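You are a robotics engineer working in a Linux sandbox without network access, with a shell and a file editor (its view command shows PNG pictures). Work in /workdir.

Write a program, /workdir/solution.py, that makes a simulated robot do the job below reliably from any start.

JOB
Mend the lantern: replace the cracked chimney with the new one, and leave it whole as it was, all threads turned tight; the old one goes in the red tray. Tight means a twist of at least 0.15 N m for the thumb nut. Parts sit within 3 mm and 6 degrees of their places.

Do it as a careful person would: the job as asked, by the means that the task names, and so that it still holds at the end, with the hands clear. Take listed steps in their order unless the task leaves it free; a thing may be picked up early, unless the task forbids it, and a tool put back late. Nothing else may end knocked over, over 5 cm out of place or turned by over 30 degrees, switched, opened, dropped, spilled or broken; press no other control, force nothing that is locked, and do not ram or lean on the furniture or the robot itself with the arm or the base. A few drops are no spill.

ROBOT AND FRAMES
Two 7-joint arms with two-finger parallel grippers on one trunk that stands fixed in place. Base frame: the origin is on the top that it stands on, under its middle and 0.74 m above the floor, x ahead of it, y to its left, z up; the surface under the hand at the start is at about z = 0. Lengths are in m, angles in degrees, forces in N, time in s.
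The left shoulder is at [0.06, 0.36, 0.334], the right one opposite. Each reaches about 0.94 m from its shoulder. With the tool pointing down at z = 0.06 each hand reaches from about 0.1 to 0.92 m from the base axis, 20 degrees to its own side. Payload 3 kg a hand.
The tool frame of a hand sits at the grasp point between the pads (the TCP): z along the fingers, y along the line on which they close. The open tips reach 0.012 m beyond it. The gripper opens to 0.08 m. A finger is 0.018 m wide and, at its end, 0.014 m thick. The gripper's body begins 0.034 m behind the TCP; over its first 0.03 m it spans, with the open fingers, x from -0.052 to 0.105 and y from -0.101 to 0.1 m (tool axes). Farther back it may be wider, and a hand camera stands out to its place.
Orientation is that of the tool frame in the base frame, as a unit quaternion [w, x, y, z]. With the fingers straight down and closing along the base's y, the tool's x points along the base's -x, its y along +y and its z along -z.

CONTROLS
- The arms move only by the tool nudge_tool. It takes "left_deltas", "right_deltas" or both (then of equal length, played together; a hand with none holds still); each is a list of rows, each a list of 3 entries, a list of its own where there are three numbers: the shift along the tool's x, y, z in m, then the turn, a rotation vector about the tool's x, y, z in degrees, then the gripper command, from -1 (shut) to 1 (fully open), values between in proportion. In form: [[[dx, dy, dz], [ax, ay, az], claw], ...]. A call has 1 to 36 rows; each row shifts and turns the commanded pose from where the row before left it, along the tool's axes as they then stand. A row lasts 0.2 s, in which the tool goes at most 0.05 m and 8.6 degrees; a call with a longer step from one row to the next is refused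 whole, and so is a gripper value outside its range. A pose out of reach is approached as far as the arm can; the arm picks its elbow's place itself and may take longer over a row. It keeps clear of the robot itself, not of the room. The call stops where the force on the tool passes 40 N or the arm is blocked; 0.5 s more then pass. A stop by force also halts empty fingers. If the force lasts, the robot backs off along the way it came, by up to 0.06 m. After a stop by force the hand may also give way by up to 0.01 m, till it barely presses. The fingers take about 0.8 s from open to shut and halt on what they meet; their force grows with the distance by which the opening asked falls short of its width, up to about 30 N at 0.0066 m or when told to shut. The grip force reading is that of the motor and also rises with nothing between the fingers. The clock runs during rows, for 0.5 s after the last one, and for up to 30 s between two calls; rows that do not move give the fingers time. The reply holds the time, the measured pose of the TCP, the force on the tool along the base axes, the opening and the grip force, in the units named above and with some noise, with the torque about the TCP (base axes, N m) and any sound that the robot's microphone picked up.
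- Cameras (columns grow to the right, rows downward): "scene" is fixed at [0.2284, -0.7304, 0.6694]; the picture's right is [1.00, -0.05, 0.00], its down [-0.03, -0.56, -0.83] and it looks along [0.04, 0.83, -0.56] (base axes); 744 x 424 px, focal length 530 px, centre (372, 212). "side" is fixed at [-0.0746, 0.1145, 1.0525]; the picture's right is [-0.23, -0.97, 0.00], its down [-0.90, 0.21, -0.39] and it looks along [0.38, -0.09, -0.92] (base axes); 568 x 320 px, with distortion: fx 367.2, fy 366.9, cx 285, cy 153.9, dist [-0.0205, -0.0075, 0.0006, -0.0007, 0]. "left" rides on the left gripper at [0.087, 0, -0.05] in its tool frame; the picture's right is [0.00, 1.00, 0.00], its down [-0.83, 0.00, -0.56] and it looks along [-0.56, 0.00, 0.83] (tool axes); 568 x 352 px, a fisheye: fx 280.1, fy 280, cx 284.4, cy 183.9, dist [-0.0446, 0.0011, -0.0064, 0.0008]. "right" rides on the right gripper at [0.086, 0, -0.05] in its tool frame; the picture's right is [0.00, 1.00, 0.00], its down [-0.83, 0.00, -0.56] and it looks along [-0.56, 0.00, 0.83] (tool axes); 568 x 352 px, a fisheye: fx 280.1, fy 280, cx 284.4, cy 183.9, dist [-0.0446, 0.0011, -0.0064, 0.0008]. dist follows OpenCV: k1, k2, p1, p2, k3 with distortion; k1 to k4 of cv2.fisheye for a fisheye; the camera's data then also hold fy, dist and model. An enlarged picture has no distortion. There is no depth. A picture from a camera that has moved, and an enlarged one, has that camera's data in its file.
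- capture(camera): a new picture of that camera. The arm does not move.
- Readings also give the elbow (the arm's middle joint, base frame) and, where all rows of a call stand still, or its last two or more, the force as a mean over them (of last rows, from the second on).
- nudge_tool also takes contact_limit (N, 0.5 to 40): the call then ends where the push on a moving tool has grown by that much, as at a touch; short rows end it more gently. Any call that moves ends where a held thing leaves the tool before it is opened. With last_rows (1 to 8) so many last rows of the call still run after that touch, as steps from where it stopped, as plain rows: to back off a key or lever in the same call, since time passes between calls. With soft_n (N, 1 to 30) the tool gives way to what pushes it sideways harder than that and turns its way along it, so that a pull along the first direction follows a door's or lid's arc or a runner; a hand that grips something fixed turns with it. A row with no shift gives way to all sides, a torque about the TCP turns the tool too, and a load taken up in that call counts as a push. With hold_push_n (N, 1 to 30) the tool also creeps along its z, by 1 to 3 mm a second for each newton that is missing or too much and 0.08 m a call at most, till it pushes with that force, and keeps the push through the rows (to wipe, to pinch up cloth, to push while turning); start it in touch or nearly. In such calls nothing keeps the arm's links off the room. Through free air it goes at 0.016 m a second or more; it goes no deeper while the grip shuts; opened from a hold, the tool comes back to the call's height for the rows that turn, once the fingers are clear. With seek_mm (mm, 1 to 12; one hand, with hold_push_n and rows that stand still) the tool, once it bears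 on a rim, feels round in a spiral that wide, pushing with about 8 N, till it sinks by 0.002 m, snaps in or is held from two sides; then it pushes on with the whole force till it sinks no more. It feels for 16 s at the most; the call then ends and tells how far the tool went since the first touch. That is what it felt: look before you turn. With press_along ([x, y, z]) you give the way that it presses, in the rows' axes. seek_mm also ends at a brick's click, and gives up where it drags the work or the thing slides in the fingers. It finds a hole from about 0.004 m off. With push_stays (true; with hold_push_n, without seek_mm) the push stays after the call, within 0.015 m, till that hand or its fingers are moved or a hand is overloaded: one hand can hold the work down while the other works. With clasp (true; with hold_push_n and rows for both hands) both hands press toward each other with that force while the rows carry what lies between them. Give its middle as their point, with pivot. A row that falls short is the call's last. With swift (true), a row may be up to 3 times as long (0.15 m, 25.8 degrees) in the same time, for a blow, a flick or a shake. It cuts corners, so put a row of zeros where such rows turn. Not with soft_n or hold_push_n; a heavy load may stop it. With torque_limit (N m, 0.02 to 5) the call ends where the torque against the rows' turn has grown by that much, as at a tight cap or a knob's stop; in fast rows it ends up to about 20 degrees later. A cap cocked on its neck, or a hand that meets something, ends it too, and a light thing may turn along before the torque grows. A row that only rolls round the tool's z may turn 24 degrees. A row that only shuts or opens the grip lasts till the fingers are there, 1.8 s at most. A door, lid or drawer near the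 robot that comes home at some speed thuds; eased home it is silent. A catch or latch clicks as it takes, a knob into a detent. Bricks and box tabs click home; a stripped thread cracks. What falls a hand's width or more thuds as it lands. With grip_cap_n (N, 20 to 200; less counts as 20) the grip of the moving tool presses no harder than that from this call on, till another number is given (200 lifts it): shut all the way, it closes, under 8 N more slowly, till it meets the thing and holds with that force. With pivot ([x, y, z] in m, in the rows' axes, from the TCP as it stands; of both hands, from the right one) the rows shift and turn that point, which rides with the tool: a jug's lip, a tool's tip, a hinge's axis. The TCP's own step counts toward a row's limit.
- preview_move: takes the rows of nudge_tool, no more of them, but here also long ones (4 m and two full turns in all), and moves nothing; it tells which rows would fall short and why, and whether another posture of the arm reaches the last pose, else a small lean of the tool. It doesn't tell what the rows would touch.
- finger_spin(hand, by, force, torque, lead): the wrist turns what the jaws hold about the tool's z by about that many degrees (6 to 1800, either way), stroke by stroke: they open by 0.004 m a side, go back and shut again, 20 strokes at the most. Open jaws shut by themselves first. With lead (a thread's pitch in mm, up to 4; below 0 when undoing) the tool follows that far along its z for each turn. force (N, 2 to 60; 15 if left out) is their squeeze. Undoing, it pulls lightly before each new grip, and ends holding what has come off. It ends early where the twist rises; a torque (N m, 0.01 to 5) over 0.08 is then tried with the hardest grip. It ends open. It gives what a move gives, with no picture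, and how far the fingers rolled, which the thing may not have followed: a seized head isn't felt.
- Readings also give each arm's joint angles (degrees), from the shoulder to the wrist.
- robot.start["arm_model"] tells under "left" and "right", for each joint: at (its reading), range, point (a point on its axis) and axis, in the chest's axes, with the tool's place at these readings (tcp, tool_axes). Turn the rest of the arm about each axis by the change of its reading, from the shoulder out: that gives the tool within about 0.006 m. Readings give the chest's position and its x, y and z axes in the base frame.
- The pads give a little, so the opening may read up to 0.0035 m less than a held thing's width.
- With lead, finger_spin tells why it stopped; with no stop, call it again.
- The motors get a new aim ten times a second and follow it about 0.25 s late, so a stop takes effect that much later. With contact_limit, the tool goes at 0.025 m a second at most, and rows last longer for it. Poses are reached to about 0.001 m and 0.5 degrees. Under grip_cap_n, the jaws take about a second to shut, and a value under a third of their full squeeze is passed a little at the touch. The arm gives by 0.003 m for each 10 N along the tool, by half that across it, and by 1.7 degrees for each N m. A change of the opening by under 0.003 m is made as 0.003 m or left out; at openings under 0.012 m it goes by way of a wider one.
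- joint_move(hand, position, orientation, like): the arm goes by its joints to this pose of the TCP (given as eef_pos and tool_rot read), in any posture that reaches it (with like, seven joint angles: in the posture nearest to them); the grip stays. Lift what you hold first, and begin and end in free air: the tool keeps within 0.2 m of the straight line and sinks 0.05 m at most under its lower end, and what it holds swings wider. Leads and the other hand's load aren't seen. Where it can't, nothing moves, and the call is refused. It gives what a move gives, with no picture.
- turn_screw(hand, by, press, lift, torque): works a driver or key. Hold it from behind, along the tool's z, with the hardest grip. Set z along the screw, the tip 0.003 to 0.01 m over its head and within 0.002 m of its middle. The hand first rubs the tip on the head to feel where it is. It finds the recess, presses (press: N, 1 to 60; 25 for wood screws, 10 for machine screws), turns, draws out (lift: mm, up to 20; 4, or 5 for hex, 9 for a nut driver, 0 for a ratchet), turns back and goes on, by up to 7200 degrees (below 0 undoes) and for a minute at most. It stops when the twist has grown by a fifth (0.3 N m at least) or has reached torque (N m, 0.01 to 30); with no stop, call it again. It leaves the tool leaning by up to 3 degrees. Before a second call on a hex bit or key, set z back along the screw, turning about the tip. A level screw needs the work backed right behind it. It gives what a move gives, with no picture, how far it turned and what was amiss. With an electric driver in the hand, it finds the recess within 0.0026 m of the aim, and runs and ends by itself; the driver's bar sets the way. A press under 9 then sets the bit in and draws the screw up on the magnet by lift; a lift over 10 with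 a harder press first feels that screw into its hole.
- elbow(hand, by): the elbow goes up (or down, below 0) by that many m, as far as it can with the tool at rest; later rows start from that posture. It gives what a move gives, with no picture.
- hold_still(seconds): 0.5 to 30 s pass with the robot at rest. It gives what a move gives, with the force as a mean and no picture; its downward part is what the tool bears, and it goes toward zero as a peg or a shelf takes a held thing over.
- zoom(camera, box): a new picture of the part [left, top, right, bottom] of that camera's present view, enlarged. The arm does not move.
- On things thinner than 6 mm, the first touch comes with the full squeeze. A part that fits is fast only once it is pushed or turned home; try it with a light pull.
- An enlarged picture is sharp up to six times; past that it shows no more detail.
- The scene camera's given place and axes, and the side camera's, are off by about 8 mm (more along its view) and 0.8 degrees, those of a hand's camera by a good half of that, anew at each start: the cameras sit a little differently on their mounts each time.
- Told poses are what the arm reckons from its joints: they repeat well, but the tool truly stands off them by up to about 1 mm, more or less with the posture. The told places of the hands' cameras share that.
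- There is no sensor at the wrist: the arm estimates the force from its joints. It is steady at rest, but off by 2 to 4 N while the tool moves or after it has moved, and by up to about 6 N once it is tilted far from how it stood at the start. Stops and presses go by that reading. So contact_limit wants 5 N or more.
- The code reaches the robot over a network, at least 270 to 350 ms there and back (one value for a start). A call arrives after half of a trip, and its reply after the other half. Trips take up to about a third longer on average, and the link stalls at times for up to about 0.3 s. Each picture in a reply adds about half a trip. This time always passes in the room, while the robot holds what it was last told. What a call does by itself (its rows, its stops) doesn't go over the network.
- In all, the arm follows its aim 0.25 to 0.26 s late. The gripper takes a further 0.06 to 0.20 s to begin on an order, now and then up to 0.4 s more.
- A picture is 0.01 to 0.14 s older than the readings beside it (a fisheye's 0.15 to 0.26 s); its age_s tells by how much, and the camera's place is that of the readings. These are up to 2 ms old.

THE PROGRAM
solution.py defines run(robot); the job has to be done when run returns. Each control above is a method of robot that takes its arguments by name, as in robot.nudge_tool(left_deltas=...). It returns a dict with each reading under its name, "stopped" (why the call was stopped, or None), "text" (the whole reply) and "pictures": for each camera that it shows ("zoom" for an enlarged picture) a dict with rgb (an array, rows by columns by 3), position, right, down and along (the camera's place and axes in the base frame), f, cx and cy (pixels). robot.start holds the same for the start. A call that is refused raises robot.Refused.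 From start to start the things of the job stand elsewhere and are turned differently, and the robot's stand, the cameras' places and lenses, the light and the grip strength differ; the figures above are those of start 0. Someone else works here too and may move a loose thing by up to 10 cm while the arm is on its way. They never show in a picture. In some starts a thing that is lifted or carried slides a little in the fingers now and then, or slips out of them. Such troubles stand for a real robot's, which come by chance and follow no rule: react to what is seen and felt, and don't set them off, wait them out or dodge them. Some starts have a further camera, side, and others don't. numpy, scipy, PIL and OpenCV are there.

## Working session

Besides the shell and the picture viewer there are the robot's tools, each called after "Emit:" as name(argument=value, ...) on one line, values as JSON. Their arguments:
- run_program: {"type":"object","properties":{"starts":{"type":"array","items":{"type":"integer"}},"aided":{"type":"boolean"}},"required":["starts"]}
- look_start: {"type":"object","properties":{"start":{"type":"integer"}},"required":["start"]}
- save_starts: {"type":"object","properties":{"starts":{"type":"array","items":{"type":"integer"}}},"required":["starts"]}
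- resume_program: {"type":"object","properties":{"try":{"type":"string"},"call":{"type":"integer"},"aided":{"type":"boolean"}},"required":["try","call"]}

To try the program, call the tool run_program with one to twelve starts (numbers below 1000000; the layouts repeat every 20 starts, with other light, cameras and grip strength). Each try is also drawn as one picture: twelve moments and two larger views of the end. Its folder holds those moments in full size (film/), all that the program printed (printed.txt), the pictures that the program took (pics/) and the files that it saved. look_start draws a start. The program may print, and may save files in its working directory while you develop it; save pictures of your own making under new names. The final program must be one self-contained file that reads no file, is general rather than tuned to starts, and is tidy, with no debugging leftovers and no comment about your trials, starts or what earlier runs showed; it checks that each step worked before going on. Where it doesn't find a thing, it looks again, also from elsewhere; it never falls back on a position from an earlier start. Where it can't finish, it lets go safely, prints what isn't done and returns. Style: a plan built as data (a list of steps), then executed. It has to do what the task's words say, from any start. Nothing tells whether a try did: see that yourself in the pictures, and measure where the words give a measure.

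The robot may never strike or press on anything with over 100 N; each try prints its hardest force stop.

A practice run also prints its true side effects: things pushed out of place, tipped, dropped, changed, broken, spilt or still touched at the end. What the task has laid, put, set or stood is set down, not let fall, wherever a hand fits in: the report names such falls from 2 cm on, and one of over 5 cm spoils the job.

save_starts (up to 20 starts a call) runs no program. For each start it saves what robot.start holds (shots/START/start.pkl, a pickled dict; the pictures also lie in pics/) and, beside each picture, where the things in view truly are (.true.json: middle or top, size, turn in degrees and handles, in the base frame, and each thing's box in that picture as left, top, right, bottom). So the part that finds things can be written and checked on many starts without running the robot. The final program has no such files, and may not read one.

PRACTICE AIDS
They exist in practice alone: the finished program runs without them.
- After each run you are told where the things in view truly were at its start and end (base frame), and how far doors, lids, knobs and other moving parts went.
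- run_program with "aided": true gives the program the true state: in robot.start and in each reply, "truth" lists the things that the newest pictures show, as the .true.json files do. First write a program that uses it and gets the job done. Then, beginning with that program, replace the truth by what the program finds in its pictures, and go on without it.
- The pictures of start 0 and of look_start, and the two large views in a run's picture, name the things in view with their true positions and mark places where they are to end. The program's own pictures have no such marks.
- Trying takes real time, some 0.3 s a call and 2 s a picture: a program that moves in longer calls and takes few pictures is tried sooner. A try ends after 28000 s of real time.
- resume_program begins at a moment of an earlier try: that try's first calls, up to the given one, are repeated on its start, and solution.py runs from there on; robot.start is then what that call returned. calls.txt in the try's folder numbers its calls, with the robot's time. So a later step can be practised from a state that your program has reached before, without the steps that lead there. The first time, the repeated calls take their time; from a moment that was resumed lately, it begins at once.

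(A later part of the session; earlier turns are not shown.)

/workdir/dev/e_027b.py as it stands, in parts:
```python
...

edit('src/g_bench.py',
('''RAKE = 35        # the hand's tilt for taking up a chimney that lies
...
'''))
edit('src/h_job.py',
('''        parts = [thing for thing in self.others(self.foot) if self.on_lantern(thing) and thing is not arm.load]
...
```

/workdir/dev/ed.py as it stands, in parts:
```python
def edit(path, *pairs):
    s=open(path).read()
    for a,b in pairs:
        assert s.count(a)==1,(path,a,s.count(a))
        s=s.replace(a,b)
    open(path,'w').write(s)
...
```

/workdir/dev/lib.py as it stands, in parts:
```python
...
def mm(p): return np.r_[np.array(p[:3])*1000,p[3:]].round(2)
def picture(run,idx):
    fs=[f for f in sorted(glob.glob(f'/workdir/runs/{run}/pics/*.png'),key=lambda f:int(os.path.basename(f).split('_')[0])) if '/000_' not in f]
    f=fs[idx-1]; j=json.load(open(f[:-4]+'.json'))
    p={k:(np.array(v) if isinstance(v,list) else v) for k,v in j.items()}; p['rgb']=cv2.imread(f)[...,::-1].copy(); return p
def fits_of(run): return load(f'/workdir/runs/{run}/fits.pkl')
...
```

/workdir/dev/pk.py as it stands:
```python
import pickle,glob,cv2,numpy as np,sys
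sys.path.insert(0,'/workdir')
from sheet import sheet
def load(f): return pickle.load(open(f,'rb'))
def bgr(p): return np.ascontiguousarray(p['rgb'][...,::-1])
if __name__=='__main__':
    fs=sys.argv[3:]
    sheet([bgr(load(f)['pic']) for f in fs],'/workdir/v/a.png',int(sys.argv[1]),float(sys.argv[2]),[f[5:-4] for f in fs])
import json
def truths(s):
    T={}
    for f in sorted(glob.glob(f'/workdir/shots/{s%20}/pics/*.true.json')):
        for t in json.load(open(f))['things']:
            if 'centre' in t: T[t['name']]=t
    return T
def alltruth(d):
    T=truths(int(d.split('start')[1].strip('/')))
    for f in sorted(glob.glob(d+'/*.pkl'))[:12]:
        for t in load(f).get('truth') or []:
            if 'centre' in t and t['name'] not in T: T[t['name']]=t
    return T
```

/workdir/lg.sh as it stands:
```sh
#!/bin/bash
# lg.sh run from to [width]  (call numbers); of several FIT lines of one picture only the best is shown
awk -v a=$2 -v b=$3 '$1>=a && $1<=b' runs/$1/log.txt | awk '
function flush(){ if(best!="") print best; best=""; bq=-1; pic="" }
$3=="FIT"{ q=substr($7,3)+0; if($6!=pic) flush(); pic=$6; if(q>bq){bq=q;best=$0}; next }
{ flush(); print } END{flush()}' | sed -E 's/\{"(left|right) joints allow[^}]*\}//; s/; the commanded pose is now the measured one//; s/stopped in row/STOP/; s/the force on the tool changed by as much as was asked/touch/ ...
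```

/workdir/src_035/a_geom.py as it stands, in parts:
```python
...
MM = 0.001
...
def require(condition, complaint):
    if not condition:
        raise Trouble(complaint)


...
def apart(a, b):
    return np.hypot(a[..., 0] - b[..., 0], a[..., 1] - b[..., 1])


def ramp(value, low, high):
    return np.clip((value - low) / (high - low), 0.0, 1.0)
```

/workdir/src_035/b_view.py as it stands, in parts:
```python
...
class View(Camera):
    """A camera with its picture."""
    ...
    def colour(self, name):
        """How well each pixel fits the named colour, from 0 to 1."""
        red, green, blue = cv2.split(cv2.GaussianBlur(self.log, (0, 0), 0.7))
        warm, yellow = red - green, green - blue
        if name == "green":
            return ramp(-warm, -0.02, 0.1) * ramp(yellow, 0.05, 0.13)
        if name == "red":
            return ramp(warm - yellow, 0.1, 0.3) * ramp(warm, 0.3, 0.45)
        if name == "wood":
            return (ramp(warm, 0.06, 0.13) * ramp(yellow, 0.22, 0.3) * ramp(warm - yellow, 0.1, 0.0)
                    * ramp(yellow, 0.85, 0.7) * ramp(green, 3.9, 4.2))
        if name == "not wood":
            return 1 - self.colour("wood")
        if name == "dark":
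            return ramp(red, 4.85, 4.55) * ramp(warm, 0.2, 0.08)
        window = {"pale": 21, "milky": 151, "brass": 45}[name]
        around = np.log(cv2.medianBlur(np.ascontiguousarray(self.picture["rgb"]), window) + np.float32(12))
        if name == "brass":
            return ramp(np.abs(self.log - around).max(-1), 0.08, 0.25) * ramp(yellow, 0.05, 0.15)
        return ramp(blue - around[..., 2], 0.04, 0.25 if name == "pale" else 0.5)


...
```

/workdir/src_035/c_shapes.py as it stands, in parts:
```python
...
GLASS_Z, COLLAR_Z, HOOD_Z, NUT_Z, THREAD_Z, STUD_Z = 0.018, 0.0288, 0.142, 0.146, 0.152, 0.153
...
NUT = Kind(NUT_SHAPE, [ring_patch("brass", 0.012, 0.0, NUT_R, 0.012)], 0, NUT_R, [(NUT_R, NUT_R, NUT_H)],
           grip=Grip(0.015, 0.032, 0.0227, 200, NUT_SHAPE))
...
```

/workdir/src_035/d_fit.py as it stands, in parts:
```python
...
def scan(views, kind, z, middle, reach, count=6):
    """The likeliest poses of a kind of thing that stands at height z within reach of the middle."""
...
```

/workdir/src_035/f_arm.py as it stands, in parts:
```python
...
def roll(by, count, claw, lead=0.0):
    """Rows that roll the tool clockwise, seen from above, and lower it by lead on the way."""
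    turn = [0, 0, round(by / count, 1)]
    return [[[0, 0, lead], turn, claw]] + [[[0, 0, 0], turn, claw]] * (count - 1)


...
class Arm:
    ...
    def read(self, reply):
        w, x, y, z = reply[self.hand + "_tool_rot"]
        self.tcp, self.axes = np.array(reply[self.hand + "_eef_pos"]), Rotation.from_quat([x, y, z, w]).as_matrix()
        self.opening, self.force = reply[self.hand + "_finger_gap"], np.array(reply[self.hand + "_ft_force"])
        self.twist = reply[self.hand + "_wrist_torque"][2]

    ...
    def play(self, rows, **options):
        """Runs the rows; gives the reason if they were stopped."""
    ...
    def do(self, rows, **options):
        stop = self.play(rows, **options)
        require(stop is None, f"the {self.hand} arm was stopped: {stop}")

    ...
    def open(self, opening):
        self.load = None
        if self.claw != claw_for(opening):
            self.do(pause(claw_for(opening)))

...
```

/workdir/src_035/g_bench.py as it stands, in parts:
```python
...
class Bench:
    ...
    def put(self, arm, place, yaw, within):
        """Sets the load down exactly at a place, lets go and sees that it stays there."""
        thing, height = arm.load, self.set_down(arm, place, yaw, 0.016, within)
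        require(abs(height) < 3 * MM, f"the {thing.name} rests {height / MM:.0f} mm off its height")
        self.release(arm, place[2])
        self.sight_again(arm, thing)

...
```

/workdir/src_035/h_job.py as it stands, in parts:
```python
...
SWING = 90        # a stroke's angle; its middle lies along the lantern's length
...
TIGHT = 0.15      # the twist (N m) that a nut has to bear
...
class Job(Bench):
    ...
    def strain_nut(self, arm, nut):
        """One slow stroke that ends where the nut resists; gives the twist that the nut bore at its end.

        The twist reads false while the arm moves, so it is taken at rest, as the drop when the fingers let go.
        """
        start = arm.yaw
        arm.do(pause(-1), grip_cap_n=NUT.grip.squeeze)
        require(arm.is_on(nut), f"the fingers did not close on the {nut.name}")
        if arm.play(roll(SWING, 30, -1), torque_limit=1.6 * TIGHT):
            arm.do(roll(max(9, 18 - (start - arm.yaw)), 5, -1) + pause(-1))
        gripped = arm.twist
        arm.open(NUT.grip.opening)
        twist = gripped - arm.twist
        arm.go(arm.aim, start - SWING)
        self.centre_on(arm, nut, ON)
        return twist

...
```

View /workdir/v/a.png

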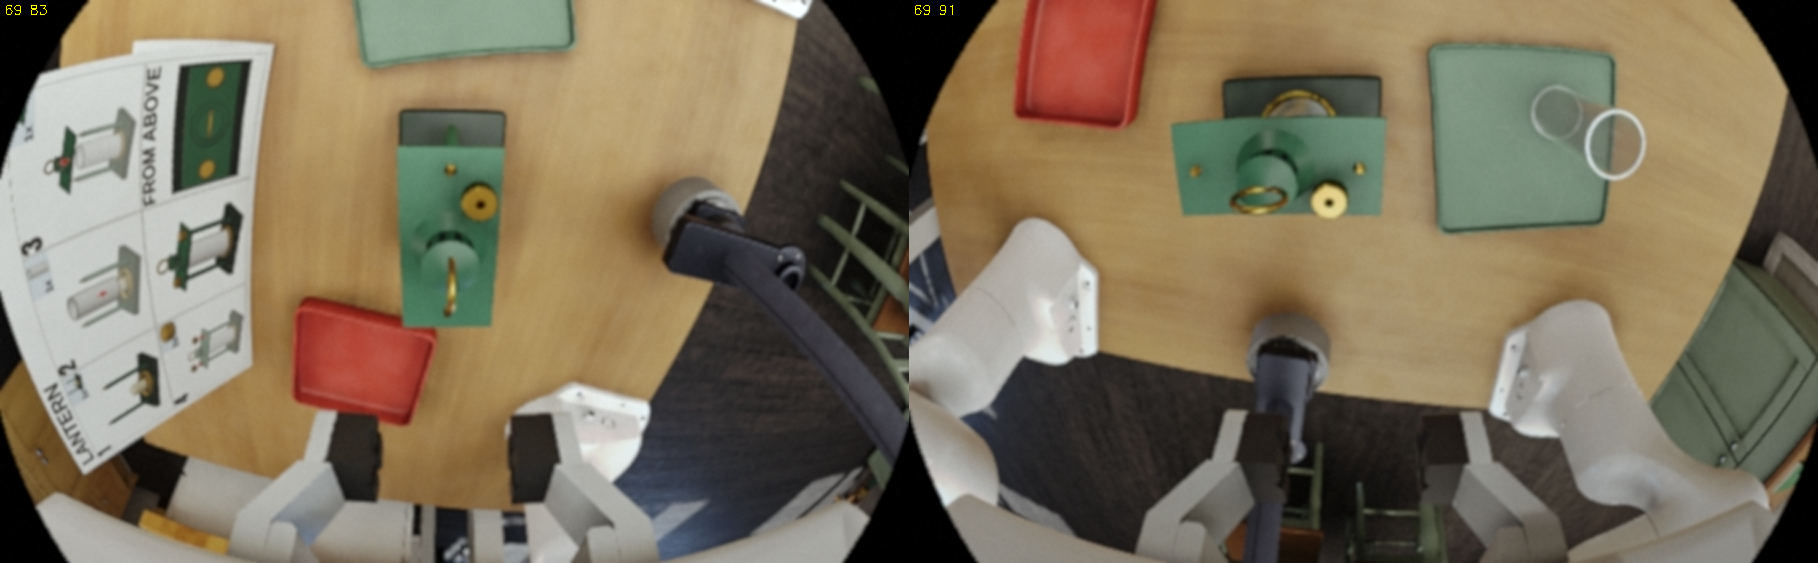

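```bash
cd /workdir && cat src/e_table.py && sed -n '/^def scan/,$p' src/d_fit.py && cat dev/nb.py | head -40
```

```text
# ---------------------------------------------------------------- room on the table

TALL_Z = 0.27   # the most that anything on the table stands up
# The gripper, its camera and the wrist as balls in the tool's frame: x, y, z, radius.
HAND = np.array([[0, -0.07, -0.067, 0.033], [0, 0.07, -0.067, 0.033], [0, 0, -0.078, 0.045], [0.078, 0, -0.06, 0.028],
                 [0, 0, -0.15, 0.06], [0, 0, -0.21, 0.06]])
# The forearm as balls, from the wrist: how far toward the shoulder, how far up, radius.
FOREARM = np.array([[0.09, 0.0, 0.06], [0.17, 0.04, 0.06]])


class Table:
    """A map of the table: where a camera sees the wood, nothing stands in its line of sight.

    The things that the job moves about are passed to its methods as others.
    """

    CELL = 0.01
    XS, YS = np.arange(-0.1, 1.0, CELL), np.arange(-0.8, 0.8, CELL)

    def __init__(self, views):
        def shown(z, *colours):
            flats = [flattened(view, view.colour(colour), self.XS, self.YS, z) for view in views for colour in colours]
            return ndimage.binary_opening(np.max(flats, 0) > 0.5, iterations=2)

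        def distance_from(cells):
            return ndimage.distance_transform_edt(~cells) * self.CELL

        bare = shown(0.0, "wood")
        hidden = ~bare & ~shown(0.09, "wood", "red")
        solid = ndimage.binary_propagation(ndimage.binary_erosion(hidden, iterations=5, border_value=1), mask=hidden)
        overhanging = ~shown(0.18, "wood", "red") & (distance_from(solid) < 0.06)
        self.from_edge, self.from_tall = distance_from(~bare), distance_from(solid | overhanging)
        self.cells = np.stack(np.broadcast_arrays(self.XS[:, None], self.YS, 0.0), -1)

    def give_up(self, spot):
        """Marks a spot that turned out not to be bare."""
        self.from_edge = np.minimum(self.from_edge, apart(self.cells, spot) - 0.03)

    def room(self, points, others=(), radius=0.0):
        """The gap between balls at the points and the nearest thing in their way."""
        def gap(aside, height):
            return np.maximum(aside, points[..., 2] - height) - radius

        index = np.moveaxis(points - self.cells[0, 0], -1, 0)[:2] / self.CELL
        gaps = [gap(ndimage.map_coordinates(self.from_tall, index, order=1), TALL_Z)]
        for thing in others:
            u, v, _ = np.moveaxis(abs((points - thing.pose[:3]) @ axes_of(pose_at(thing.pose, 0.0, thing.pose[3]))), -1, 0)
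            gaps += [gap(np.hypot(np.maximum(u - half_x, 0), np.maximum(v - half_y, 0)), thing.pose[2] + height)
                     for half_x, half_y, height in thing.kind.bulk]
        return np.min(gaps, 0)

    def room_along(self, start, end):
        return self.room(np.linspace(at(start, 0.0), at(end, 0.0), 20)).min()

    def hand_room(self, arm, tcps, axes, others):
        """The gap that is left around the gripper, the wrist and the forearm."""
        hand = tcps[..., None, :] + HAND[:, :3] @ np.swapaxes(axes, -1, -2)
        wrist = hand[..., -1:, :]
        back = heading(bearing(arm.shoulder - wrist))
        forearm = wrist + FOREARM[:, :1] * back + FOREARM[:, 1:2] * UP
        return self.room(np.concatenate([hand, forearm], -2), others, np.r_[HAND[:, 3], FOREARM[:, 2]]).min(-1)

    def free_spots(self, arm, thing, others, near, taker=None, tilt=0.0):
        """Bare spots with room for a thing and the arm, where the taker can get at it as well; the best first.

        Gives for each the room to spare, the spot and the hand's yaw.
        """
        taker, radius = taker or arm, thing.kind.radius
        reaches = [apart(self.cells, each.shoulder) for each in (arm, taker)]
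        limit = np.min([self.from_edge - radius - 0.03, self.cells[..., 0] - 0.18,
                        *(np.minimum(reach - 0.31, 0.73 - reach) for reach in reaches),
                        *(self.cells[..., 1] * each.side + 0.22 for each in (arm, taker)),
                        *(apart(self.cells, other.pose) - other.kind.radius - radius - 0.05 for other in others)], 0)
        fair = limit > min(limit.max(), 0.05) - 0.07
        turns = np.arange(-90, 91, 15)[:, None]
        cells, yaws = self.cells[fair], arm.easy_yaw(self.cells[fair]) + turns
        tcps = cells + thing.kinds[0].grip.z * UP
        spare = np.minimum(limit[fair], self.hand_room(arm, tcps, tool_axes(yaws, tilt), others))
        merit = np.minimum(spare, 0.05) - 0.03 * apart(cells, near) - 5e-5 * abs(turns)
        for _ in range(15):
            turn, cell = np.unravel_index(merit.argmax(), merit.shape)
            yield spare[turn, cell], cells[cell], yaws[turn, cell]
            merit = merit - (apart(cells, cells[cell]) < 0.08) * (abs(turns - turns[turn]) < 40)
def scan(views, kind, z, middle, reach, count=6):
    """The likeliest poses of a kind of thing that stands at height z within reach of the middle."""
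    cell = 2.5 * MM
    xs, ys = (np.arange(c - r - 0.1, c + r + 0.1, cell) for c, r in zip(middle[:2], np.broadcast_to(reach, 2)))
    yaws = np.arange(0, np.clip(kind.period, 1, 180), 10)
    stencils = [[stencil(patch, yaw, cell) for patch in kind.patches] for yaw in yaws]
    scores = []
    for view in views:
        flats = [flattened(view, view.colour(p.colour), xs, ys, z + p.z) for p in kind.patches]
        scores.append([np.mean([cv2.filter2D(f, -1, s, borderType=cv2.BORDER_CONSTANT)
                                for f, s in zip(flats, turned)], 0) for turned in stencils])
    scores = np.clip(scores, 0, None)
    if len(views) > 1:
        scores = ndimage.maximum_filter(scores, (1, 1, 7, 7)) + 0.2 * scores
    scores = scores.mean(0)
    border = int(0.1 / cell)
    open_to = np.pad(np.ones((len(xs) - 2 * border, len(ys) - 2 * border), bool), border)
    found = []
    for _ in range(count):
        k, i, j = np.unravel_index((scores * open_to).argmax(), scores.shape)
        found.append((pose_at((xs[i], ys[j]), z, yaws[k]), scores[k, i, j]))
        open_to &= np.hypot(xs[:, None] - xs[i], ys - ys[j]) > min(2 * kind.radius, 0.05)
    return found
# single-view error of the held nut along the ray against that seen while unscrewing
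from lib import *
rows=[]
for d in sorted(glob.glob('/workdir/runs/02[568]_*')):
    run=os.path.basename(d); F=[f for f in fits_of(run) if f['shape']=='nut' and f['truth'] is not None]
    for hand in ('left','right'):
        b=[];last=[]
        for f in F:
            if f['hand']!=hand: continue
            if f.get('agreed'):
                if 'unscrew' in f['step']: b+= [(g['pose'][2]-f['pose'][2]) for g in last[-2:]]
            else: last.append(f)
        e=[f['pose'][2]-f['truth'][2] for f in F if f['hand']==hand and f['by']=='sight_load<start_nut' and f['truth'][4]<3 and f['pose'][2]<0.2]
        exy=[apart(f['pose'],f['truth']) for f in F if f['hand']==hand and f['by']=='sight_load<start_nut' and f['truth'][4]<3 and f['pose'][2]<0.2]
        if b and e: rows.append((np.median(b)*1e3,np.std(b)*1e3,np.mean(e)*1e3,np.mean(exy)*1e3,len(e)))
r=np.array(rows); print(len(r)); print('mean',r.mean(0),'std',r.std(0)); print('corr',np.corrcoef(r[:,0],r[:,2])[0,1],'resid',np.std(r[:,2]-r[:,0]),np.mean(r[:,2]-r[:,0])); print(r[np.argsort(-r[:,3])][:8])
```

```bash
cd /workdir && cat > dev/t24.py <<'EOF'
from lib import *
old=View.colour
def variant(n):
    def colour(self,name):
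        c=old(self,name)
        if name!='brass' or n==0: return c
        g=old(self,'green')
        if n==1: return c*(1-g)
        if n==2: return c*(1-g)*(1-0.5*old(self,'wood'))
    return colour
cases=[]
for d in sorted(glob.glob('/workdir/runs/0[23]*_start*')):
    run=os.path.basename(d)
    try: F=fits_of(run)
    except Exception: continue
    if int(run[:3])<22: continue
    for i,f in enumerate(F):
        if f['shape']=='scan NUT' and len(f['pics'])==1 and f['z']==0:
            g=next((g for g in F[i:] if 'pose' in g),None)
            ts=[g['truth'] for g in F[i:i+60] if g.get('truth') is not None and g['shape'] in('nut','upturned','on_edge') and apart(g['truth'],f['middle'])<0.2]
            if g and ts: cases.append((run,f['pics'][0],f['middle'],g['mount'],min(ts,key=lambda t:apart(t,f['middle']))))
seen={}
for c in cases: seen.setdefault((c[0],tuple(c[4][:2].round(2))),[]).append(c)
for key,cs in seen.items():
    out=''
    for n in range(3):
        View.colour=variant(n); out+=' |'
        for run,pic,mid,mount,t in cs[:3]:
            v=View(picture(run,pic),mount)
            found=sorted([(s,p) for z in (0.0,NUT_Z) for p,s in scan([v],NUT,z,mid,0.24) if z==0 or apart(p,mid)<0.2],key=lambda e:-e[0])
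            r=next(((k,s) for k,(s,p) in enumerate(found) if np.linalg.norm((p-t)[:3])<0.02),None)
            out+=' --' if r is None else f' {r[0]}:{r[1]:.2f}'
    print(key[0][:3],key[0][9:],mm(cs[0][4])[[0,1,2,4]].round(),out)
EOF
cd dev && timeout 570 python3 t24.py
```

```text
022 30 [ 503. -209.    0.  180.]  | 6:0.54 8:0.50 1:0.68 | 4:0.54 4:0.50 1:0.68 | 2:0.48 7:0.42 2:0.44
022 30 [269. -36. 146.   0.]  | -- | 0:0.93 | 0:0.86
022 33 [609. 311.   0.   0.]  | 1:0.62 0:0.66 0:0.74 | 2:0.62 0:0.66 2:0.66 | 1:0.45 1:0.45 0:0.65
022 34 [656. 350.   0.   0.]  | 0:0.87 | 0:0.87 | 0:0.83
022 37 [701. 179.   0.   0.]  | 0:0.75 0:0.76 0:0.74 | 0:0.75 1:0.53 0:0.74 | 3:0.38 0:0.42 0:0.37
024 30 [ 506. -273.    0.  180.]  | -- | -- | --
025 40 [205.  94. 146.   0.]  | 4:0.65 | 0:0.92 | 0:0.87
025 43 [318.  81. 146.   0.]  | -- 3:0.59 | 0:0.83 1:0.89 | 0:0.86 6:0.51
025 48 [ 455. -430.    0.    0.]  | 0:0.80 | 0:0.80 | 0:0.72
025 48 [ 663. -390.    0.    0.]  | 0:0.83 | 0:0.83 | 1:0.50
025 49 [250.  73. 146.   0.]  | 2:0.62 | 0:0.91 | 0:0.89
025 50 [ 637. -366.    0.    0.]  | 0:0.77 | 0:0.77 | 1:0.42
025 50 [375. 373.   0.   0.]  | 0:0.68 | 4:0.58 | --
026 52 [ 617. -198.    0.    0.]  | 0:0.81 | 8:0.45 | 4:0.35
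026 53 [601. 142.  -3.  90.]  | -- 0:0.79 | -- 0:0.79 | -- 1:0.63
026 53 [332. -20.   0.   0.]  | 0:0.73 | 4:0.57 | 0:0.58
026 55 [539.  19. 152.   0.]  | 0:0.76 | 9:0.47 | 2:0.46
026 56 [296.  33.   0.   0.]  | 1:0.83 | 2:0.60 | 1:0.54
026 58 [ 447. -148.  146.    0.]  | 0:0.81 | 0:0.96 | 0:0.69
026 58 [648.  28. 286.   1.]  | -- 0:0.80 | -- 0:0.80 | -- 0:0.74
026 58 [645.  14.  -2.  90.]  | 0:0.84 | 0:0.84 | 0:0.79
026 59 [636.  58.   0.   0.]  | 0:0.74 | 0:0.74 | 1:0.41
026 60 [228.  81. 146.   0.]  | -- 3:0.68 | 0:0.94 0:0.95 | 0:0.86 1:0.74
026 61 [666. -73.   0.   0.]  | 1:0.81 | 2:0.60 | 1:0.53
026 61 [675. -59.   0.   0.]  | 0:0.84 | 1:0.65 | 1:0.58
026 62 [608. -55. 152.   0.]  | 4:0.54 | 7:0.32 | 2:0.31
026 62 [746. 255.  -5.  90.]  | 1:0.80 | 1:0.80 | 1:0.52
026 63 [ 446. -334.    0.    0.]  | 7:0.57 | 2:0.55 | 0:0.58
026 63 [466. 131.  -3.  37.]  | 1:0.74 | 1:0.74 | 1:0.65
026 63 [613. 349.   0.   0.]  | 0:0.74 | 0:0.74 | --
028 52 [ 534. -223.    0.    0.]  | 1:0.65 | 3:0.59 | 3:0.45
028 52 [ 684. -217.    0.    0.]  | 0:0.80 | 4:0.51 | 4:0.41
028 53 [418. 136. 146.   0.]  | 4:0.68 | 0:0.94 | 2:0.57
028 55 [540.  20. 152.   0.]  | 0:0.77 | 9:0.44 | 3:0.41
028 55 [510.  25. 144.   2.]  | 1:0.73 | 8:0.47 | 2:0.46
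028 55 [657. 165.   0.   0.]  | 0:0.85 | 0:0.85 | 2:0.44
028 55 [ 682. -252.   -1.   90.]  | 0:0.80 | 0:0.80 | 0:0.52
028 56 [389. -61.  -4.  90.]  | 0:0.86 | 0:0.86 | 1:0.70
028 56 [177. -57.  -2.  90.]  | 0:0.75 | 0:0.75 | 0:0.48
028 57 [582. 205.  -3.  90.]  | 0:0.82 | 1:0.82 | 2:0.51
028 58 [ 447. -148.  146.    0.]  | 5:0.58 -- 2:0.64 | 1:0.86 1:0.86 0:0.95 | 1:0.55 0:0.86 0:0.92
028 58 [824. 108.  -4.  90.]  | 0:0.70 | 0:0.70 | 1:0.59
028 58 [631.   4.   0.   0.]  | 0:0.82 | 0:0.82 | 0:0.79
028 58 [806. 100.  -3.  90.]  | 0:0.71 1:0.68 | 0:0.71 1:0.68 | 1:0.61 1:0.56
028 58 [ 491. -268.    0.  180.]  | 0:0.82 | 0:0.64 | 1:0.58
028 58 [538. -38.   0.   0.]  | 0:0.80 | 3:0.53 | 2:0.47
028 60 [302.  59.   0.   0.]  | 0:0.86 | 3:0.56 | 3:0.50
028 61 [586. -73.   0.   0.]  | 0:0.79 | 5:0.54 | 1:0.49
028 62 [608. -56. 152.   0.]  | 0:0.65 | -- | 2:0.30
028 62 [597. 192.   0. 180.]  | 1:0.76 | 1:0.76 | 3:0.40
028 63 [333. -30. 146.   0.]  | 4:0.70 1:0.66 4:0.66 | 0:0.96 0:0.89 1:0.92 | 0:0.83 0:0.74 2:0.56
028 63 [516. -78.  -3.  90.]  | 1:0.71 | 2:0.71 | --
035 67 [ 431. -117.    0.    0.]  | 0:0.85 | 0:0.85 | 1:0.60
035 69 [259. -21. 145. 178.]  | -- -- -- | 0:0.93 0:0.92 0:0.88 | 0:0.89 0:0.79 0:0.61
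035 69 [ 581. -221.    0.    0.]  | 0:0.77 0:0.78 0:0.78 | 0:0.77 0:0.78 0:0.78 | 0:0.62 0:0.63 0:0.63
```

```bash
cd /workdir/dev && python3 - <<'EOF'
s=open('t24.py').read()
a=s.index("        g=old(self,'green')"); b=s.index("    return colour")
s=s[:a]+"""        red, green, blue = cv2.split(cv2.GaussianBlur(self.log, (0, 0), 0.7))
        return c*ramp(red-green,*{1:(-0.25,-0.12),2:(-0.16,-0.06)}[n])
"""+s[b:]
s=s.replace("    print(key[0][:3]","    if len(set(out.split(' |')[1:]))>1: print(key[0][:3]")
open('t24.py','w').write(s)
EOF
timeout 570 python3 t24.py
```

```text
022 30 [ 503. -209.    0.  180.]  | 6:0.54 8:0.50 1:0.68 | 6:0.54 8:0.50 1:0.68 | 4:0.54 4:0.50 1:0.68
022 30 [269. -36. 146.   0.]  | -- | 0:0.91 | 0:0.93
022 37 [701. 179.   0.   0.]  | 0:0.75 0:0.76 0:0.74 | 0:0.75 0:0.76 0:0.74 | 0:0.75 0:0.74 0:0.74
025 40 [205.  94. 146.   0.]  | 4:0.65 | 0:0.91 | 0:0.92
025 43 [318.  81. 146.   0.]  | -- 3:0.59 | 0:0.84 1:0.73 | 0:0.83 1:0.88
025 49 [250.  73. 146.   0.]  | 2:0.62 | 0:0.93 | 0:0.92
025 50 [375. 373.   0.   0.]  | 0:0.68 | 0:0.68 | 0:0.67
026 52 [ 617. -198.    0.    0.]  | 0:0.81 | 0:0.81 | 1:0.72
026 55 [539.  19. 152.   0.]  | 0:0.76 | 1:0.76 | 1:0.79
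026 58 [ 447. -148.  146.    0.]  | 0:0.81 | 0:0.95 | 0:0.97
026 60 [228.  81. 146.   0.]  | -- 3:0.68 | 0:0.94 0:0.90 | 0:0.94 0:0.96
026 62 [608. -55. 152.   0.]  | 4:0.54 | 4:0.46 | 5:0.42
026 63 [ 446. -334.    0.    0.]  | 7:0.57 | 4:0.57 | 2:0.57
028 52 [ 534. -223.    0.    0.]  | 1:0.65 | 2:0.65 | 3:0.64
028 52 [ 684. -217.    0.    0.]  | 0:0.80 | 0:0.80 | 0:0.76
028 53 [418. 136. 146.   0.]  | 4:0.68 | 0:0.91 | 0:0.95
028 55 [540.  20. 152.   0.]  | 0:0.77 | 0:0.78 | 1:0.75
028 55 [510.  25. 144.   2.]  | 1:0.73 | 1:0.73 | 0:0.76
028 57 [582. 205.  -3.  90.]  | 0:0.82 | 1:0.82 | 1:0.82
028 58 [ 447. -148.  146.    0.]  | 5:0.58 -- 2:0.64 | 1:0.81 1:0.86 0:0.94 | 1:0.86 1:0.86 0:0.95
028 58 [538. -38.   0.   0.]  | 0:0.80 | 0:0.80 | 1:0.79
028 60 [302.  59.   0.   0.]  | 0:0.86 | 0:0.86 | 0:0.84
028 62 [608. -56. 152.   0.]  | 0:0.65 | 1:0.52 | 1:0.48
028 63 [333. -30. 146.   0.]  | 4:0.70 1:0.66 4:0.66 | 0:0.94 0:0.67 3:0.74 | 0:0.95 0:0.83 1:0.90
028 63 [516. -78.  -3.  90.]  | 1:0.71 | 2:0.71 | 2:0.71
035 69 [259. -21. 145. 178.]  | -- -- -- | 0:0.92 0:0.84 0:0.83 | 0:0.93 0:0.92 0:0.87
035 69 [ 581. -221.    0.    0.]  | 0:0.77 0:0.78 0:0.78 | 1:0.77 1:0.78 1:0.78 | 0:0.77 0:0.78 0:0.78
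```

```bash
cd /workdir && python3 - <<'EOF'
import sys; sys.path.insert(0,'dev')
from ed import *
edit('src/b_view.py',("""0.08, 0.25) * ramp(yellow, 0.05, 0.15)
""","""0.08, 0.25) * ramp(yellow, 0.05, 0.15) * ramp(warm, -0.25, -0.12)
"""))
edit('src/h_job.py',("""        if arm.play(roll(SWING, 30, -1), torque_limit=1.6 * TIGHT):
            arm.do(""","""        resisted = arm.play(roll(SWING, 30, -1), torque_limit=1.6 * TIGHT)
        if resisted:
            arm.do("""),("""        twist = gripped - arm.twist
""","""        twist = gripped - arm.twist if resisted else 0.0
"""),("gives the twist that the nut bore at its end.","gives the twist that it bore there."))
EOF
n=$(grep -m1 "held thing left" runs/035_start72/log.txt | awk '{print $1}'); ./lg.sh 035_start72 $((n-3)) $((n+125)) 170 | grep -v "not seen there\|SCAN\|SPOT" | awk '!/FIT/ || /q=0\.[4-9]/' | cut -c1-150 | grep -v " r 1 d" | head -120
```

```text
 262 554.0 r 5 [501.7,-110.0,152.0] y100.9 j7=-69.1 F [-0.6,-0.9,-3.5] gap 0.0578 19.6 
 263 556.1 SOUND ['heard: thud']
 263 556.1 r 8 [502.3,-110.0,267.0] y100.9 j7=-71.7 F [-0.5,-0.4,-1.4] gap 0.0378 0.1 STOP 7 (right hand): the held thing left the tool 
 263 556.1 TROUBLE the right arm was stopped: STOP 7 (right hand): the held thing left the tool
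 266 560.4 r 4 [502.6,-110.3,370.0] y74.6 j7=-46.6 F [0.4,-1.3,-0.8] gap 0.0498 0.1 
 268 560.4 FIT lying pic 97 q=0.80 [360.3,-35.8,6.5,35.7,0.4,-2.0] err [2.3,-0.8,15.5] 90 tilt 90.0
 269 565.3 r 5 [359.6,-34.3,302.3] y35.3 j7=5.3 F [-0.3,0.6,-0.5] gap 0.0498 0.1 
 270 565.3 FIT lying pic 98 q=0.55 [362.3,-40.6,6.6,35.4,-0.5,-16.1] err [4.3,-5.6,15.6] 89 tilt 90.0
 271 570.2 r 9 [379.3,-377.7,369.5] y41.6 j7=-38.8 F [0.1,0.1,-1.0] gap 0.0498 0.0 
 273 573.5 r 9 [361.4,-39.6,301.9] y35.5 j7=4.4 F [-0.3,-1.5,-0.9] gap 0.0498 0.0 
 274 573.5 FIT lying pic 100 q=0.54 [359.4,-36.6,5.4,35.4,-0.6,-5.8] err [1.4,-1.6,14.4] 89 tilt 90.0
 275 573.5 WAY cracked chimney LYING_CHIMNEY right for right merit -17 yaw 35 tilt 22 [395.0,-7.1,39.3]
 277 578.7 r 2 [395.3,-7.0,301.9] y35.5 j7=7.2 F [-1.3,-0.4,-1.2] gap 0.0798 0.1 
 278 578.7 FIT lying pic 101 q=0.69 [360.9,-36.9,4.9,35.4,-0.5,-8.6] err [2.9,-1.9,13.9] 89 tilt 90.0
 279 581.0 r 4 [395.3,-7.1,302.1] y125.7 j7=-82.1 F [-0.3,-1.3,0.3] gap 0.0798 0.1 
 280 581.0 FIT lying pic 102 q=0.87 [359.9,-36.9,4.9,35.5,1.2,-5.3] err [1.9,-1.9,13.9] 89 tilt 90.0
 280 581.0 AGREED [360.1,-36.6,4.2,35.4,0.3,-6.3] err [2.1,-1.6,13.2] 89 tilt 90.0
 281 585.0 r 12 [396.3,-6.8,301.8] y35.2 j7=7.7 F [-0.6,-0.8,-0.3] gap 0.0798 0.0 
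 282 586.7 r 3 [396.4,-6.9,302.5] y35.3 t22 j7=9.8 F [-0.3,0.4,0.8] gap 0.0798 0.1 
 283 598.1 r 27 cl9 [395.3,-5.9,37.4] y35.3 t22 j7=16.1 F [-0.1,-0.7,0.2] gap 0.0798 0.0 
 286 603.7 r 6 [396.2,-6.8,62.4] y35.2 t22 j7=15.6 F [0.0,-1.2,-2.2] gap 0.0577 18.9 
 288 607.4 r 12 [396.3,-6.7,302.2] y35.2 t22 j7=10.1 F [-0.3,-0.9,-1.8] gap 0.0577 18.8 
 289 613.5 r 26 [689.6,-420.0,301.5] y39.5 t22 j7=-36.8 F [-1.1,-0.6,-2.5] gap 0.0577 19.1 
 290 616.8 r 12 [689.3,-420.0,301.8] y39.4 t-68 j7=-128.8 F [-0.2,-2.0,-2.9] gap 0.0577 18.9 
 292 625.6 r 18 cl9 [685.6,-421.9,130.5] y39.4 t-68 j7=-151.3 F [0.9,-1.3,-0.8] gap 0.0577 19.0 
 293 629.2 r 36 cl5 [686.3,-422.3,109.0] y39.5 t-68 j7=-153.5 F [0.6,-0.9,-1.9] gap 0.0577 19.4 STOP 14 (right hand): touch; the commanded pose now li
 295 632.5 r 4 [656.6,-445.5,123.8] y39.4 t-68 j7=-153.6 F [0.6,-0.5,-1.3] gap 0.0797 0.1 
 296 634.3 r 5 [656.5,-445.9,302.2] y39.4 t-68 j7=-130.1 F [0.8,-1.1,-1.2] gap 0.0797 0.0 
 297 635.8 r 3 [656.3,-445.8,400.1] y39.4 t-68 j7=-116.0 F [0.5,-1.7,-2.0] gap 0.0797 0.0 
 298 639.6 joint r 0 {'position': [0.5027,-0.3721,0.3932],'orientation': [0.0,0.0,1.0,0.0],'like': [-1.6,-20.5,0.0,131.2,0.0,69.3,-1.6]} [502.7,-372.6
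 299 641.8 r 6 [690.3,-418.3,300.9] y40.2 j7=-46.0 F [-0.8,0.2,-1.7] gap 0.0797 0.1 
 300 641.8 FIT top_rim pic 103 q=0.97 [694.7,-415.3,2.4,-56.7] 
 301 641.8 WAY cracked chimney CHIMNEY right for right merit 40 yaw 40 tilt 0 [694.7,-415.3,111.4]
 303 652.5 r 20 cl9 [695.1,-413.1,110.8] y40.2 j7=-46.1 F [-0.2,-1.7,-0.9] gap 0.0797 0.0 
 304 652.5 FIT top_rim pic 104 q=0.44 [698.7,-414.6,-0.7,-56.7] 
 307 658.4 r 5 [698.4,-414.8,134.7] y40.2 j7=-46.1 F [-0.2,-1.7,-2.4] gap 0.058 19.2 
 308 661.0 r 9 [698.8,-415.1,301.8] y40.2 j7=-45.7 F [-0.3,-0.6,-3.0] gap 0.058 18.8 
 309 665.3 r 17 [380.2,-378.0,301.7] y42.3 j7=-45.2 F [-0.3,-0.3,-1.4] gap 0.058 18.7 
 310 665.3 FIT bottom_rim pic 105 q=0.44 [377.5,-377.0,188.9,-54.7,0.2,0.1] err [1.5,3.0,-3.1] 19 tilt 179.0
 311 671.9 r 13 cl9 [380.4,-377.6,172.7] y42.3 j7=-45.2 F [-0.6,-0.4,-3.1] gap 0.058 18.8 
 314 676.0 r 4 cl9 [382.6,-377.8,133.6] y42.3 j7=-45.4 F [-0.7,-0.2,-1.8] gap 0.058 19.3 
 315 679.3 r 34 cl5 [382.5,-377.8,113.8] y42.3 j7=-45.5 F [-0.4,-0.4,-0.6] gap 0.058 19.2 STOP 12 (right hand): touch; the commanded pose now lies on 
 315 679.3 TROUBLE the cracked chimney rests -4 mm off its height
 316 682.1 r 10 [382.0,-377.4,302.8] y42.3 j7=-44.3 F [0.3,-0.4,-3.9] gap 0.058 19.2 
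 318 686.7 r 16 [670.0,-239.5,302.5] y41.3 j7=-28.9 F [-1.8,-0.5,-2.2] gap 0.058 19.0 
 319 686.7 FIT bottom_rim pic 107 q=0.41 [668.4,-239.7,190.2,-55.6,-0.3,0.1] err [2.4,3.3,-2.8] 19 tilt 179.0
 321 696.5 r 18 cl9 [672.3,-240.1,123.6] y41.2 j7=-27.4 F [-1.7,-1.0,-1.3] gap 0.058 18.6 
 322 699.5 r 31 cl5 [672.0,-240.5,108.8] y41.3 j7=-27.4 F [-1.0,-0.4,0.2] gap 0.058 18.6 STOP 10 (right hand): touch; the commanded pose now lies on t
 324 702.8 r 5 [672.0,-240.7,148.8] y41.3 j7=-27.8 F [-1.1,-0.2,-0.9] gap 0.0799 0.1 
 325 704.5 r 4 [672.0,-240.1,301.6] y41.3 j7=-28.9 F [0.4,-0.8,-3.1] gap 0.0799 0.1 
 326 707.3 r 9 [379.3,-374.8,370.2] y41.2 j7=-43.0 F [-0.8,-0.1,-1.3] gap 0.0799 0.1 
 328 710.5 r 9 [671.2,-239.1,300.9] y56.0 j7=-43.5 F [-0.1,0.3,0.0] gap 0.0799 0.1 
 329 710.5 FIT top_rim pic 109 q=0.95 [669.5,-243.1,1.5,-55.6] err [0.5,0.9,1.5] 20 tilt 180.0
 330 710.5 WAY cracked chimney CHIMNEY right for right merit 40 yaw 56 tilt 0 [669.5,-243.1,110.5]
 331 720.0 r 20 cl9 [670.0,-243.0,110.6] y56.0 j7=-42.2 F [-1.4,-0.9,-0.7] gap 0.0799 0.0 
 332 720.0 FIT top_rim pic 110 q=0.53 [669.7,-243.5,0.9,-55.6] err [0.7,0.5,0.9] 20 tilt 180.0
 334 724.9 r 5 [669.8,-242.7,135.8] y56.0 j7=-42.3 F [-0.9,-1.4,-2.6] gap 0.0571 18.8 
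 335 727.5 r 9 [669.4,-242.7,302.4] y56.0 j7=-43.6 F [0.2,-0.5,-2.8] gap 0.0566 17.9 
 336 731.6 r 16 [379.7,-374.9,302.6] y41.5 j7=-43.4 F [-0.5,-0.6,-3.1] gap 0.0566 17.6 
 337 731.6 FIT bottom_rim pic 111 q=0.47 [382.1,-372.7,187.6,-69.9,0.4,0.3] err [3.1,3.3,-4.4] 17 tilt 180.0
 338 738.2 r 13 cl9 [378.9,-375.2,175.3] y41.5 j7=-43.3 F [-1.5,0.1,-1.8] gap 0.0566 16.8 
 341 742.3 r 4 cl9 [377.2,-377.4,136.7] y41.5 j7=-43.7 F [-0.5,0.9,-2.2] gap 0.0566 17.9 
 343 746.7 r 33 cl5 [377.8,-379.9,115.8] y41.5 j7=-44.1 F [0.3,-0.5,-0.8] gap 0.0566 17.0 STOP 12 (right hand): touch; the commanded pose now lies on 
 343 746.7 TROUBLE the cracked chimney rests -4 mm off its height
 344 749.6 r 10 [377.6,-379.4,302.4] y41.5 j7=-43.6 F [-0.3,-1.4,-2.9] gap 0.0566 17.6 
 346 754.4 r 17 [670.4,-239.7,301.2] y41.5 j7=-29.4 F [0.0,-0.2,-2.5] gap 0.0566 17.6 
 347 754.4 FIT bottom_rim pic 113 q=0.46 [672.2,-237.8,186.2,-69.9,0.4,0.2] err [3.2,3.2,-4.8] 17 tilt 180.0
 349 764.0 r 18 cl9 [667.9,-241.3,125.5] y41.5 j7=-28.2 F [-0.6,-0.5,-1.6] gap 0.0566 17.4 
 350 766.8 r 31 cl5 [668.2,-241.4,110.6] y41.5 j7=-28.1 F [-1.1,0.2,-0.1] gap 0.0566 17.2 STOP 10 (right hand): touch; the commanded pose now lies on 
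 352 770.0 r 4 [668.1,-241.5,150.6] y41.1 j7=-27.8 F [-0.4,-0.4,-0.5] gap 0.0795 0.0 
 353 772.4 r 4 [668.5,-239.8,301.3] y41.1 j7=-28.7 F [0.5,0.6,-1.8] gap 0.0795 0.1 
 354 775.8 r 9 [379.7,-374.0,371.6] y41.7 j7=-42.5 F [0.1,0.1,-0.6] gap 0.0795 0.1 
 356 779.9 r 9 [670.4,-240.0,303.1] y55.9 j7=-44.0 F [-0.6,0.3,-1.3] gap 0.0795 0.0 
 357 779.9 FIT top_rim pic 115 q=0.99 [667.8,-241.3,0.9,-69.9] 
 358 779.9 WAY cracked chimney CHIMNEY right for right merit 40 yaw 56 tilt 0 [667.9,-241.3,109.9]
 360 791.2 r 20 cl9 [667.3,-241.9,109.9] y55.9 j7=-42.9 F [-1.1,-0.6,0.4] gap 0.0795 0.1 
 361 791.2 FIT top_rim pic 116 q=0.56 [668.2,-241.3,0.7,-69.9] 
 364 797.1 r 5 [667.9,-240.9,134.9] y55.9 j7=-43.0 F [-0.5,-1.4,-2.2] gap 0.058 19.2 
 365 799.8 r 9 [667.6,-239.8,301.8] y55.9 j7=-43.8 F [0.2,-0.3,-2.8] gap 0.058 19.0 
 366 803.9 r 16 [379.4,-375.0,302.9] y41.6 j7=-42.8 F [0.5,0.5,-2.5] gap 0.058 18.5 
 367 803.9 FIT bottom_rim pic 117 q=0.56 [379.6,-376.0,194.1,-84.3,-0.1,0.5] err [0.6,0.0,1.1] 18 tilt 180.0
 368 810.7 r 14 cl9 [379.1,-375.9,169.6] y41.6 j7=-42.7 F [-1.1,-1.0,-1.0] gap 0.058 19.4 
 371 814.7 r 4 cl9 [379.0,-375.5,131.0] y41.6 j7=-42.7 F [1.1,-0.3,-0.9] gap 0.058 19.1 
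 372 817.5 r 33 cl5 [378.8,-375.5,115.1] y41.6 j7=-42.7 F [0.5,-0.5,-1.8] gap 0.058 19.1 STOP 10 (right hand): touch; the commanded pose now lies on t
 374 820.6 r 5 [378.6,-375.4,155.0] y41.6 j7=-42.8 F [-0.4,-0.8,-0.3] gap 0.0799 0.1 
 375 822.3 r 4 [379.3,-375.3,302.5] y41.6 j7=-42.5 F [-1.3,-0.5,-1.2] gap 0.0799 0.1 
 376 822.3 FIT top_rim pic 119 q=0.99 [379.5,-375.6,6.4,-84.3] err [0.5,1.4,1.4] 18 tilt 180.0
 376 822.3 ===== seat the new chimney in the lantern
 377 824.8 r 5 [361.5,-498.9,450.1] y70.0 j7=-81.2 F [-1.6,-0.6,-0.1] gap 0.0799 0.1 
 378 829.9 l 17 [504.9,-110.4,303.0] y-113.5 j7=-64.5 F [-0.5,0.4,0.3] gap 0.0239 0.2 
 379 829.9 FIT foot pic 120 q=0.70 [501.8,-109.8,0.1,66.2] err [0.8,1.2,0.1] 0 tilt 0.0
 380 833.3 l 8 [403.7,191.5,302.1] y-70.5 j7=-45.1 F [0.4,0.0,2.7] gap 0.0239 0.2 
 381 833.3 FIT top_rim pic 121 q=0.98 [412.1,191.1,5.8,0.0] err [1.1,1.1,0.8] 83 tilt 0.0
 382 833.3 WAY new chimney CHIMNEY left for left merit 5 yaw -71 tilt 0 [412.1,191.1,114.8]
 383 836.8 l 1 d[0.0] [403.1,190.7,302.9] y-70.6 j7=-45.0 F [-0.1,-1.1,1.4] gap 0.0799 0.0 
 384 837.8 l 1 d[9.6,-1.4,-0.0] [412.7,189.6,302.7] y-70.0 j7=-44.8 F [-1.9,0.1,1.1] gap 0.0799 0.1 
 385 846.2 l 19 cl9 [412.8,189.4,115.4] y-70.2 j7=-45.0 F [-0.1,1.0,0.4] gap 0.0799 0.0 
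 386 846.2 FIT top_rim pic 122 q=0.57 [411.1,191.6,6.7,0.0] err [0.1,1.6,1.7] 83 tilt 0.0
 387 847.8 l 1 d[-1.7,2.2,0.3] [410.9,191.1,115.7] y-70.2 j7=-45.1 F [2.3,0.8,1.0] gap 0.0799 0.0 
 388 850.2 l 1 d[0.0] cap23 [411.1,191.1,115.7] y-70.2 j7=-45.2 F [3.2,0.8,0.9] gap 0.058 19.4 
```

```bash
cd /workdir && python3 - <<'EOF'
import sys; sys.path.insert(0,'dev')
from ed import *
edit('src/g_bench.py',("require(abs(height) < 3 * MM,","require(abs(height) < 5 * MM,"))
EOF
./lg.sh 035_start64 4 45 170 | grep "FIT\|TROUBLE\|=====" ; ./lg.sh 029_start64 4 30 170 | grep "FIT\|TROUBLE\|====="; n=$(grep -m1 "did not close" runs/035_start67/log.txt | awk '{print $1}'); ./lg.sh 035_start67 $((n-8)) $((n+14)) 170 | grep "FIT\|TROUBLE"
```

```text
 6 6.5 ===== calibrate the left hand's camera
 10 18.5 FIT hood pic 5 q=0.67 [309.8,39.1,145.3,60.7,-0.2,0.1] err [1.8,1.1,3.3] -0 tilt 0.0
 12 21.4 FIT hood pic 6 q=0.53 [309.5,39.8,144.5,60.8,-0.3,0.0] err [1.5,1.8,2.5] -0 tilt 0.0
 14 25.2 FIT hood pic 7 q=0.70 [306.4,40.1,142.1,60.5,-0.1,0.2] err [-1.6,2.1,0.1] -0 tilt 0.0
 16 27.9 FIT hood pic 8 q=0.47 [307.4,38.3,140.7,61.1,-0.4,-0.2] err [-0.6,0.3,-1.3] 0 tilt 0.0
 16 27.9 TROUBLE the hood is not seen where it should be
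 18 31.1 FIT hood pic 9 q=0.60 [309.9,39.3,145.7,60.8,-0.1,0.1] err [1.9,1.3,3.7] -0 tilt 0.0
 20 33.3 FIT hood pic 10 q=0.55 [309.4,40.0,144.4,60.7,-0.3,0.1] err [1.4,2.0,2.4] -0 tilt 0.0
 22 37.3 FIT hood pic 11 q=0.70 [306.6,40.1,142.3,60.6,-0.1,0.2] err [-1.4,2.1,0.3] -0 tilt 0.0
 24 40.0 FIT hood pic 12 q=0.45 [307.8,38.3,140.8,61.1,-0.4,-0.3] err [-0.2,0.3,-1.2] 0 tilt 0.0
 24 40.0 TROUBLE the hood is not seen where it should be
 26 43.2 FIT hood pic 13 q=0.67 [309.6,39.2,145.2,60.7,-0.2,0.1] err [1.6,1.2,3.2] -0 tilt 0.0
 28 45.4 FIT hood pic 14 q=0.52 [309.4,39.9,144.4,60.7,-0.3,0.0] err [1.4,1.9,2.4] -0 tilt 0.0
 30 49.2 FIT hood pic 15 q=0.69 [306.5,40.1,142.5,60.5,-0.1,0.2] err [-1.5,2.1,0.5] -0 tilt 0.0
 32 52.0 FIT hood pic 16 q=0.57 [307.5,38.5,141.3,61.1,-0.5,-0.2] err [-0.5,0.5,-0.7] 0 tilt 0.0
 34 57.0 FIT hood pic 17 q=0.80 [307.9,38.5,142.5,61.0,-0.4,-0.3] err [-0.1,0.5,0.5] 0 tilt 0.0
 36 59.6 FIT hood pic 18 q=0.60 [307.3,38.4,142.4,60.7,0.1,0.0] err [-0.7,0.4,0.4] -0 tilt 0.0
 36 59.6 ===== calibrate the right hand's camera
 41 70.3 FIT hood pic 19 q=0.62 [306.7,38.7,143.6,61.3,0.7,0.4] err [-1.3,0.7,1.6] 0 tilt 0.0
 43 73.0 FIT hood pic 20 q=0.61 [306.6,37.5,143.4,61.2,0.5,-0.7] err [-1.4,-0.5,1.4] 0 tilt 0.0
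 45 76.8 FIT hood pic 21 q=0.71 [306.1,36.0,143.0,61.2,0.4,-0.6] err [-1.9,-2.0,1.0] 0 tilt 0.0
 6 6.3 ===== calibrate the left hand's camera
 10 17.6 FIT hood pic 5 q=0.71 [310.3,39.3,145.6,60.7,-0.2,0.1] 
 12 19.7 FIT hood pic 6 q=0.56 [309.5,40.0,144.5,60.7,-0.4,0.1] 
 14 23.5 FIT hood pic 7 q=0.72 [306.5,40.2,142.5,60.5,-0.1,0.1] 
 16 26.1 FIT hood pic 8 q=0.51 [307.6,38.2,140.3,61.1,-0.5,-0.3] 
 18 30.9 FIT hood pic 9 q=0.80 [307.9,38.9,142.4,60.9,-0.5,-0.2] 
 20 33.6 FIT hood pic 10 q=0.59 [307.6,38.5,142.5,61.0,0.1,-0.0] 
 20 33.6 ===== calibrate the right hand's camera
 25 44.4 FIT hood pic 11 q=0.64 [306.9,38.9,143.4,61.3,0.8,0.3] 
 27 47.0 FIT hood pic 12 q=0.64 [306.4,37.5,143.6,61.2,0.6,-0.7] 
 29 50.9 FIT hood pic 13 q=0.72 [305.9,36.1,142.9,61.2,0.4,-0.6] 
 324 667.6 FIT nut pic 115 q=0.92 [350.3,-78.2,-1.8,58.4] err [-0.7,1.8,-1.8] 88 tilt 0.0
 328 685.1 FIT nut pic 116 q=0.07 [352.1,-85.2,2.1,58.4] err [-78.9,31.8,2.1] -68 tilt 0.0
 328 685.1 TROUBLE the first thumb nut is not seen where it should be
 330 688.0 TROUBLE the fingers did not close on the first thumb nut
 334 692.6 FIT nut pic 117 q=0.00 [348.8,-84.6,2.1,58.4] err [-82.2,32.4,2.1] -68 tilt 0.0
 334 692.6 TROUBLE the first thumb nut is not seen there
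 337 696.0 FIT nut pic 119 q=0.96 [431.9,-116.0,-2.8,0.0] err [0.9,1.0,-2.8] 54 tilt 0.0
 339 701.2 FIT nut pic 120 q=0.96 [433.0,-116.7,-3.3,0.0] err [2.0,0.3,-3.3] 54 tilt 0.0
 343 717.5 FIT nut pic 121 q=0.92 [430.2,-116.5,0.2,0.0] err [-0.8,0.5,0.2] 54 tilt 0.0
```

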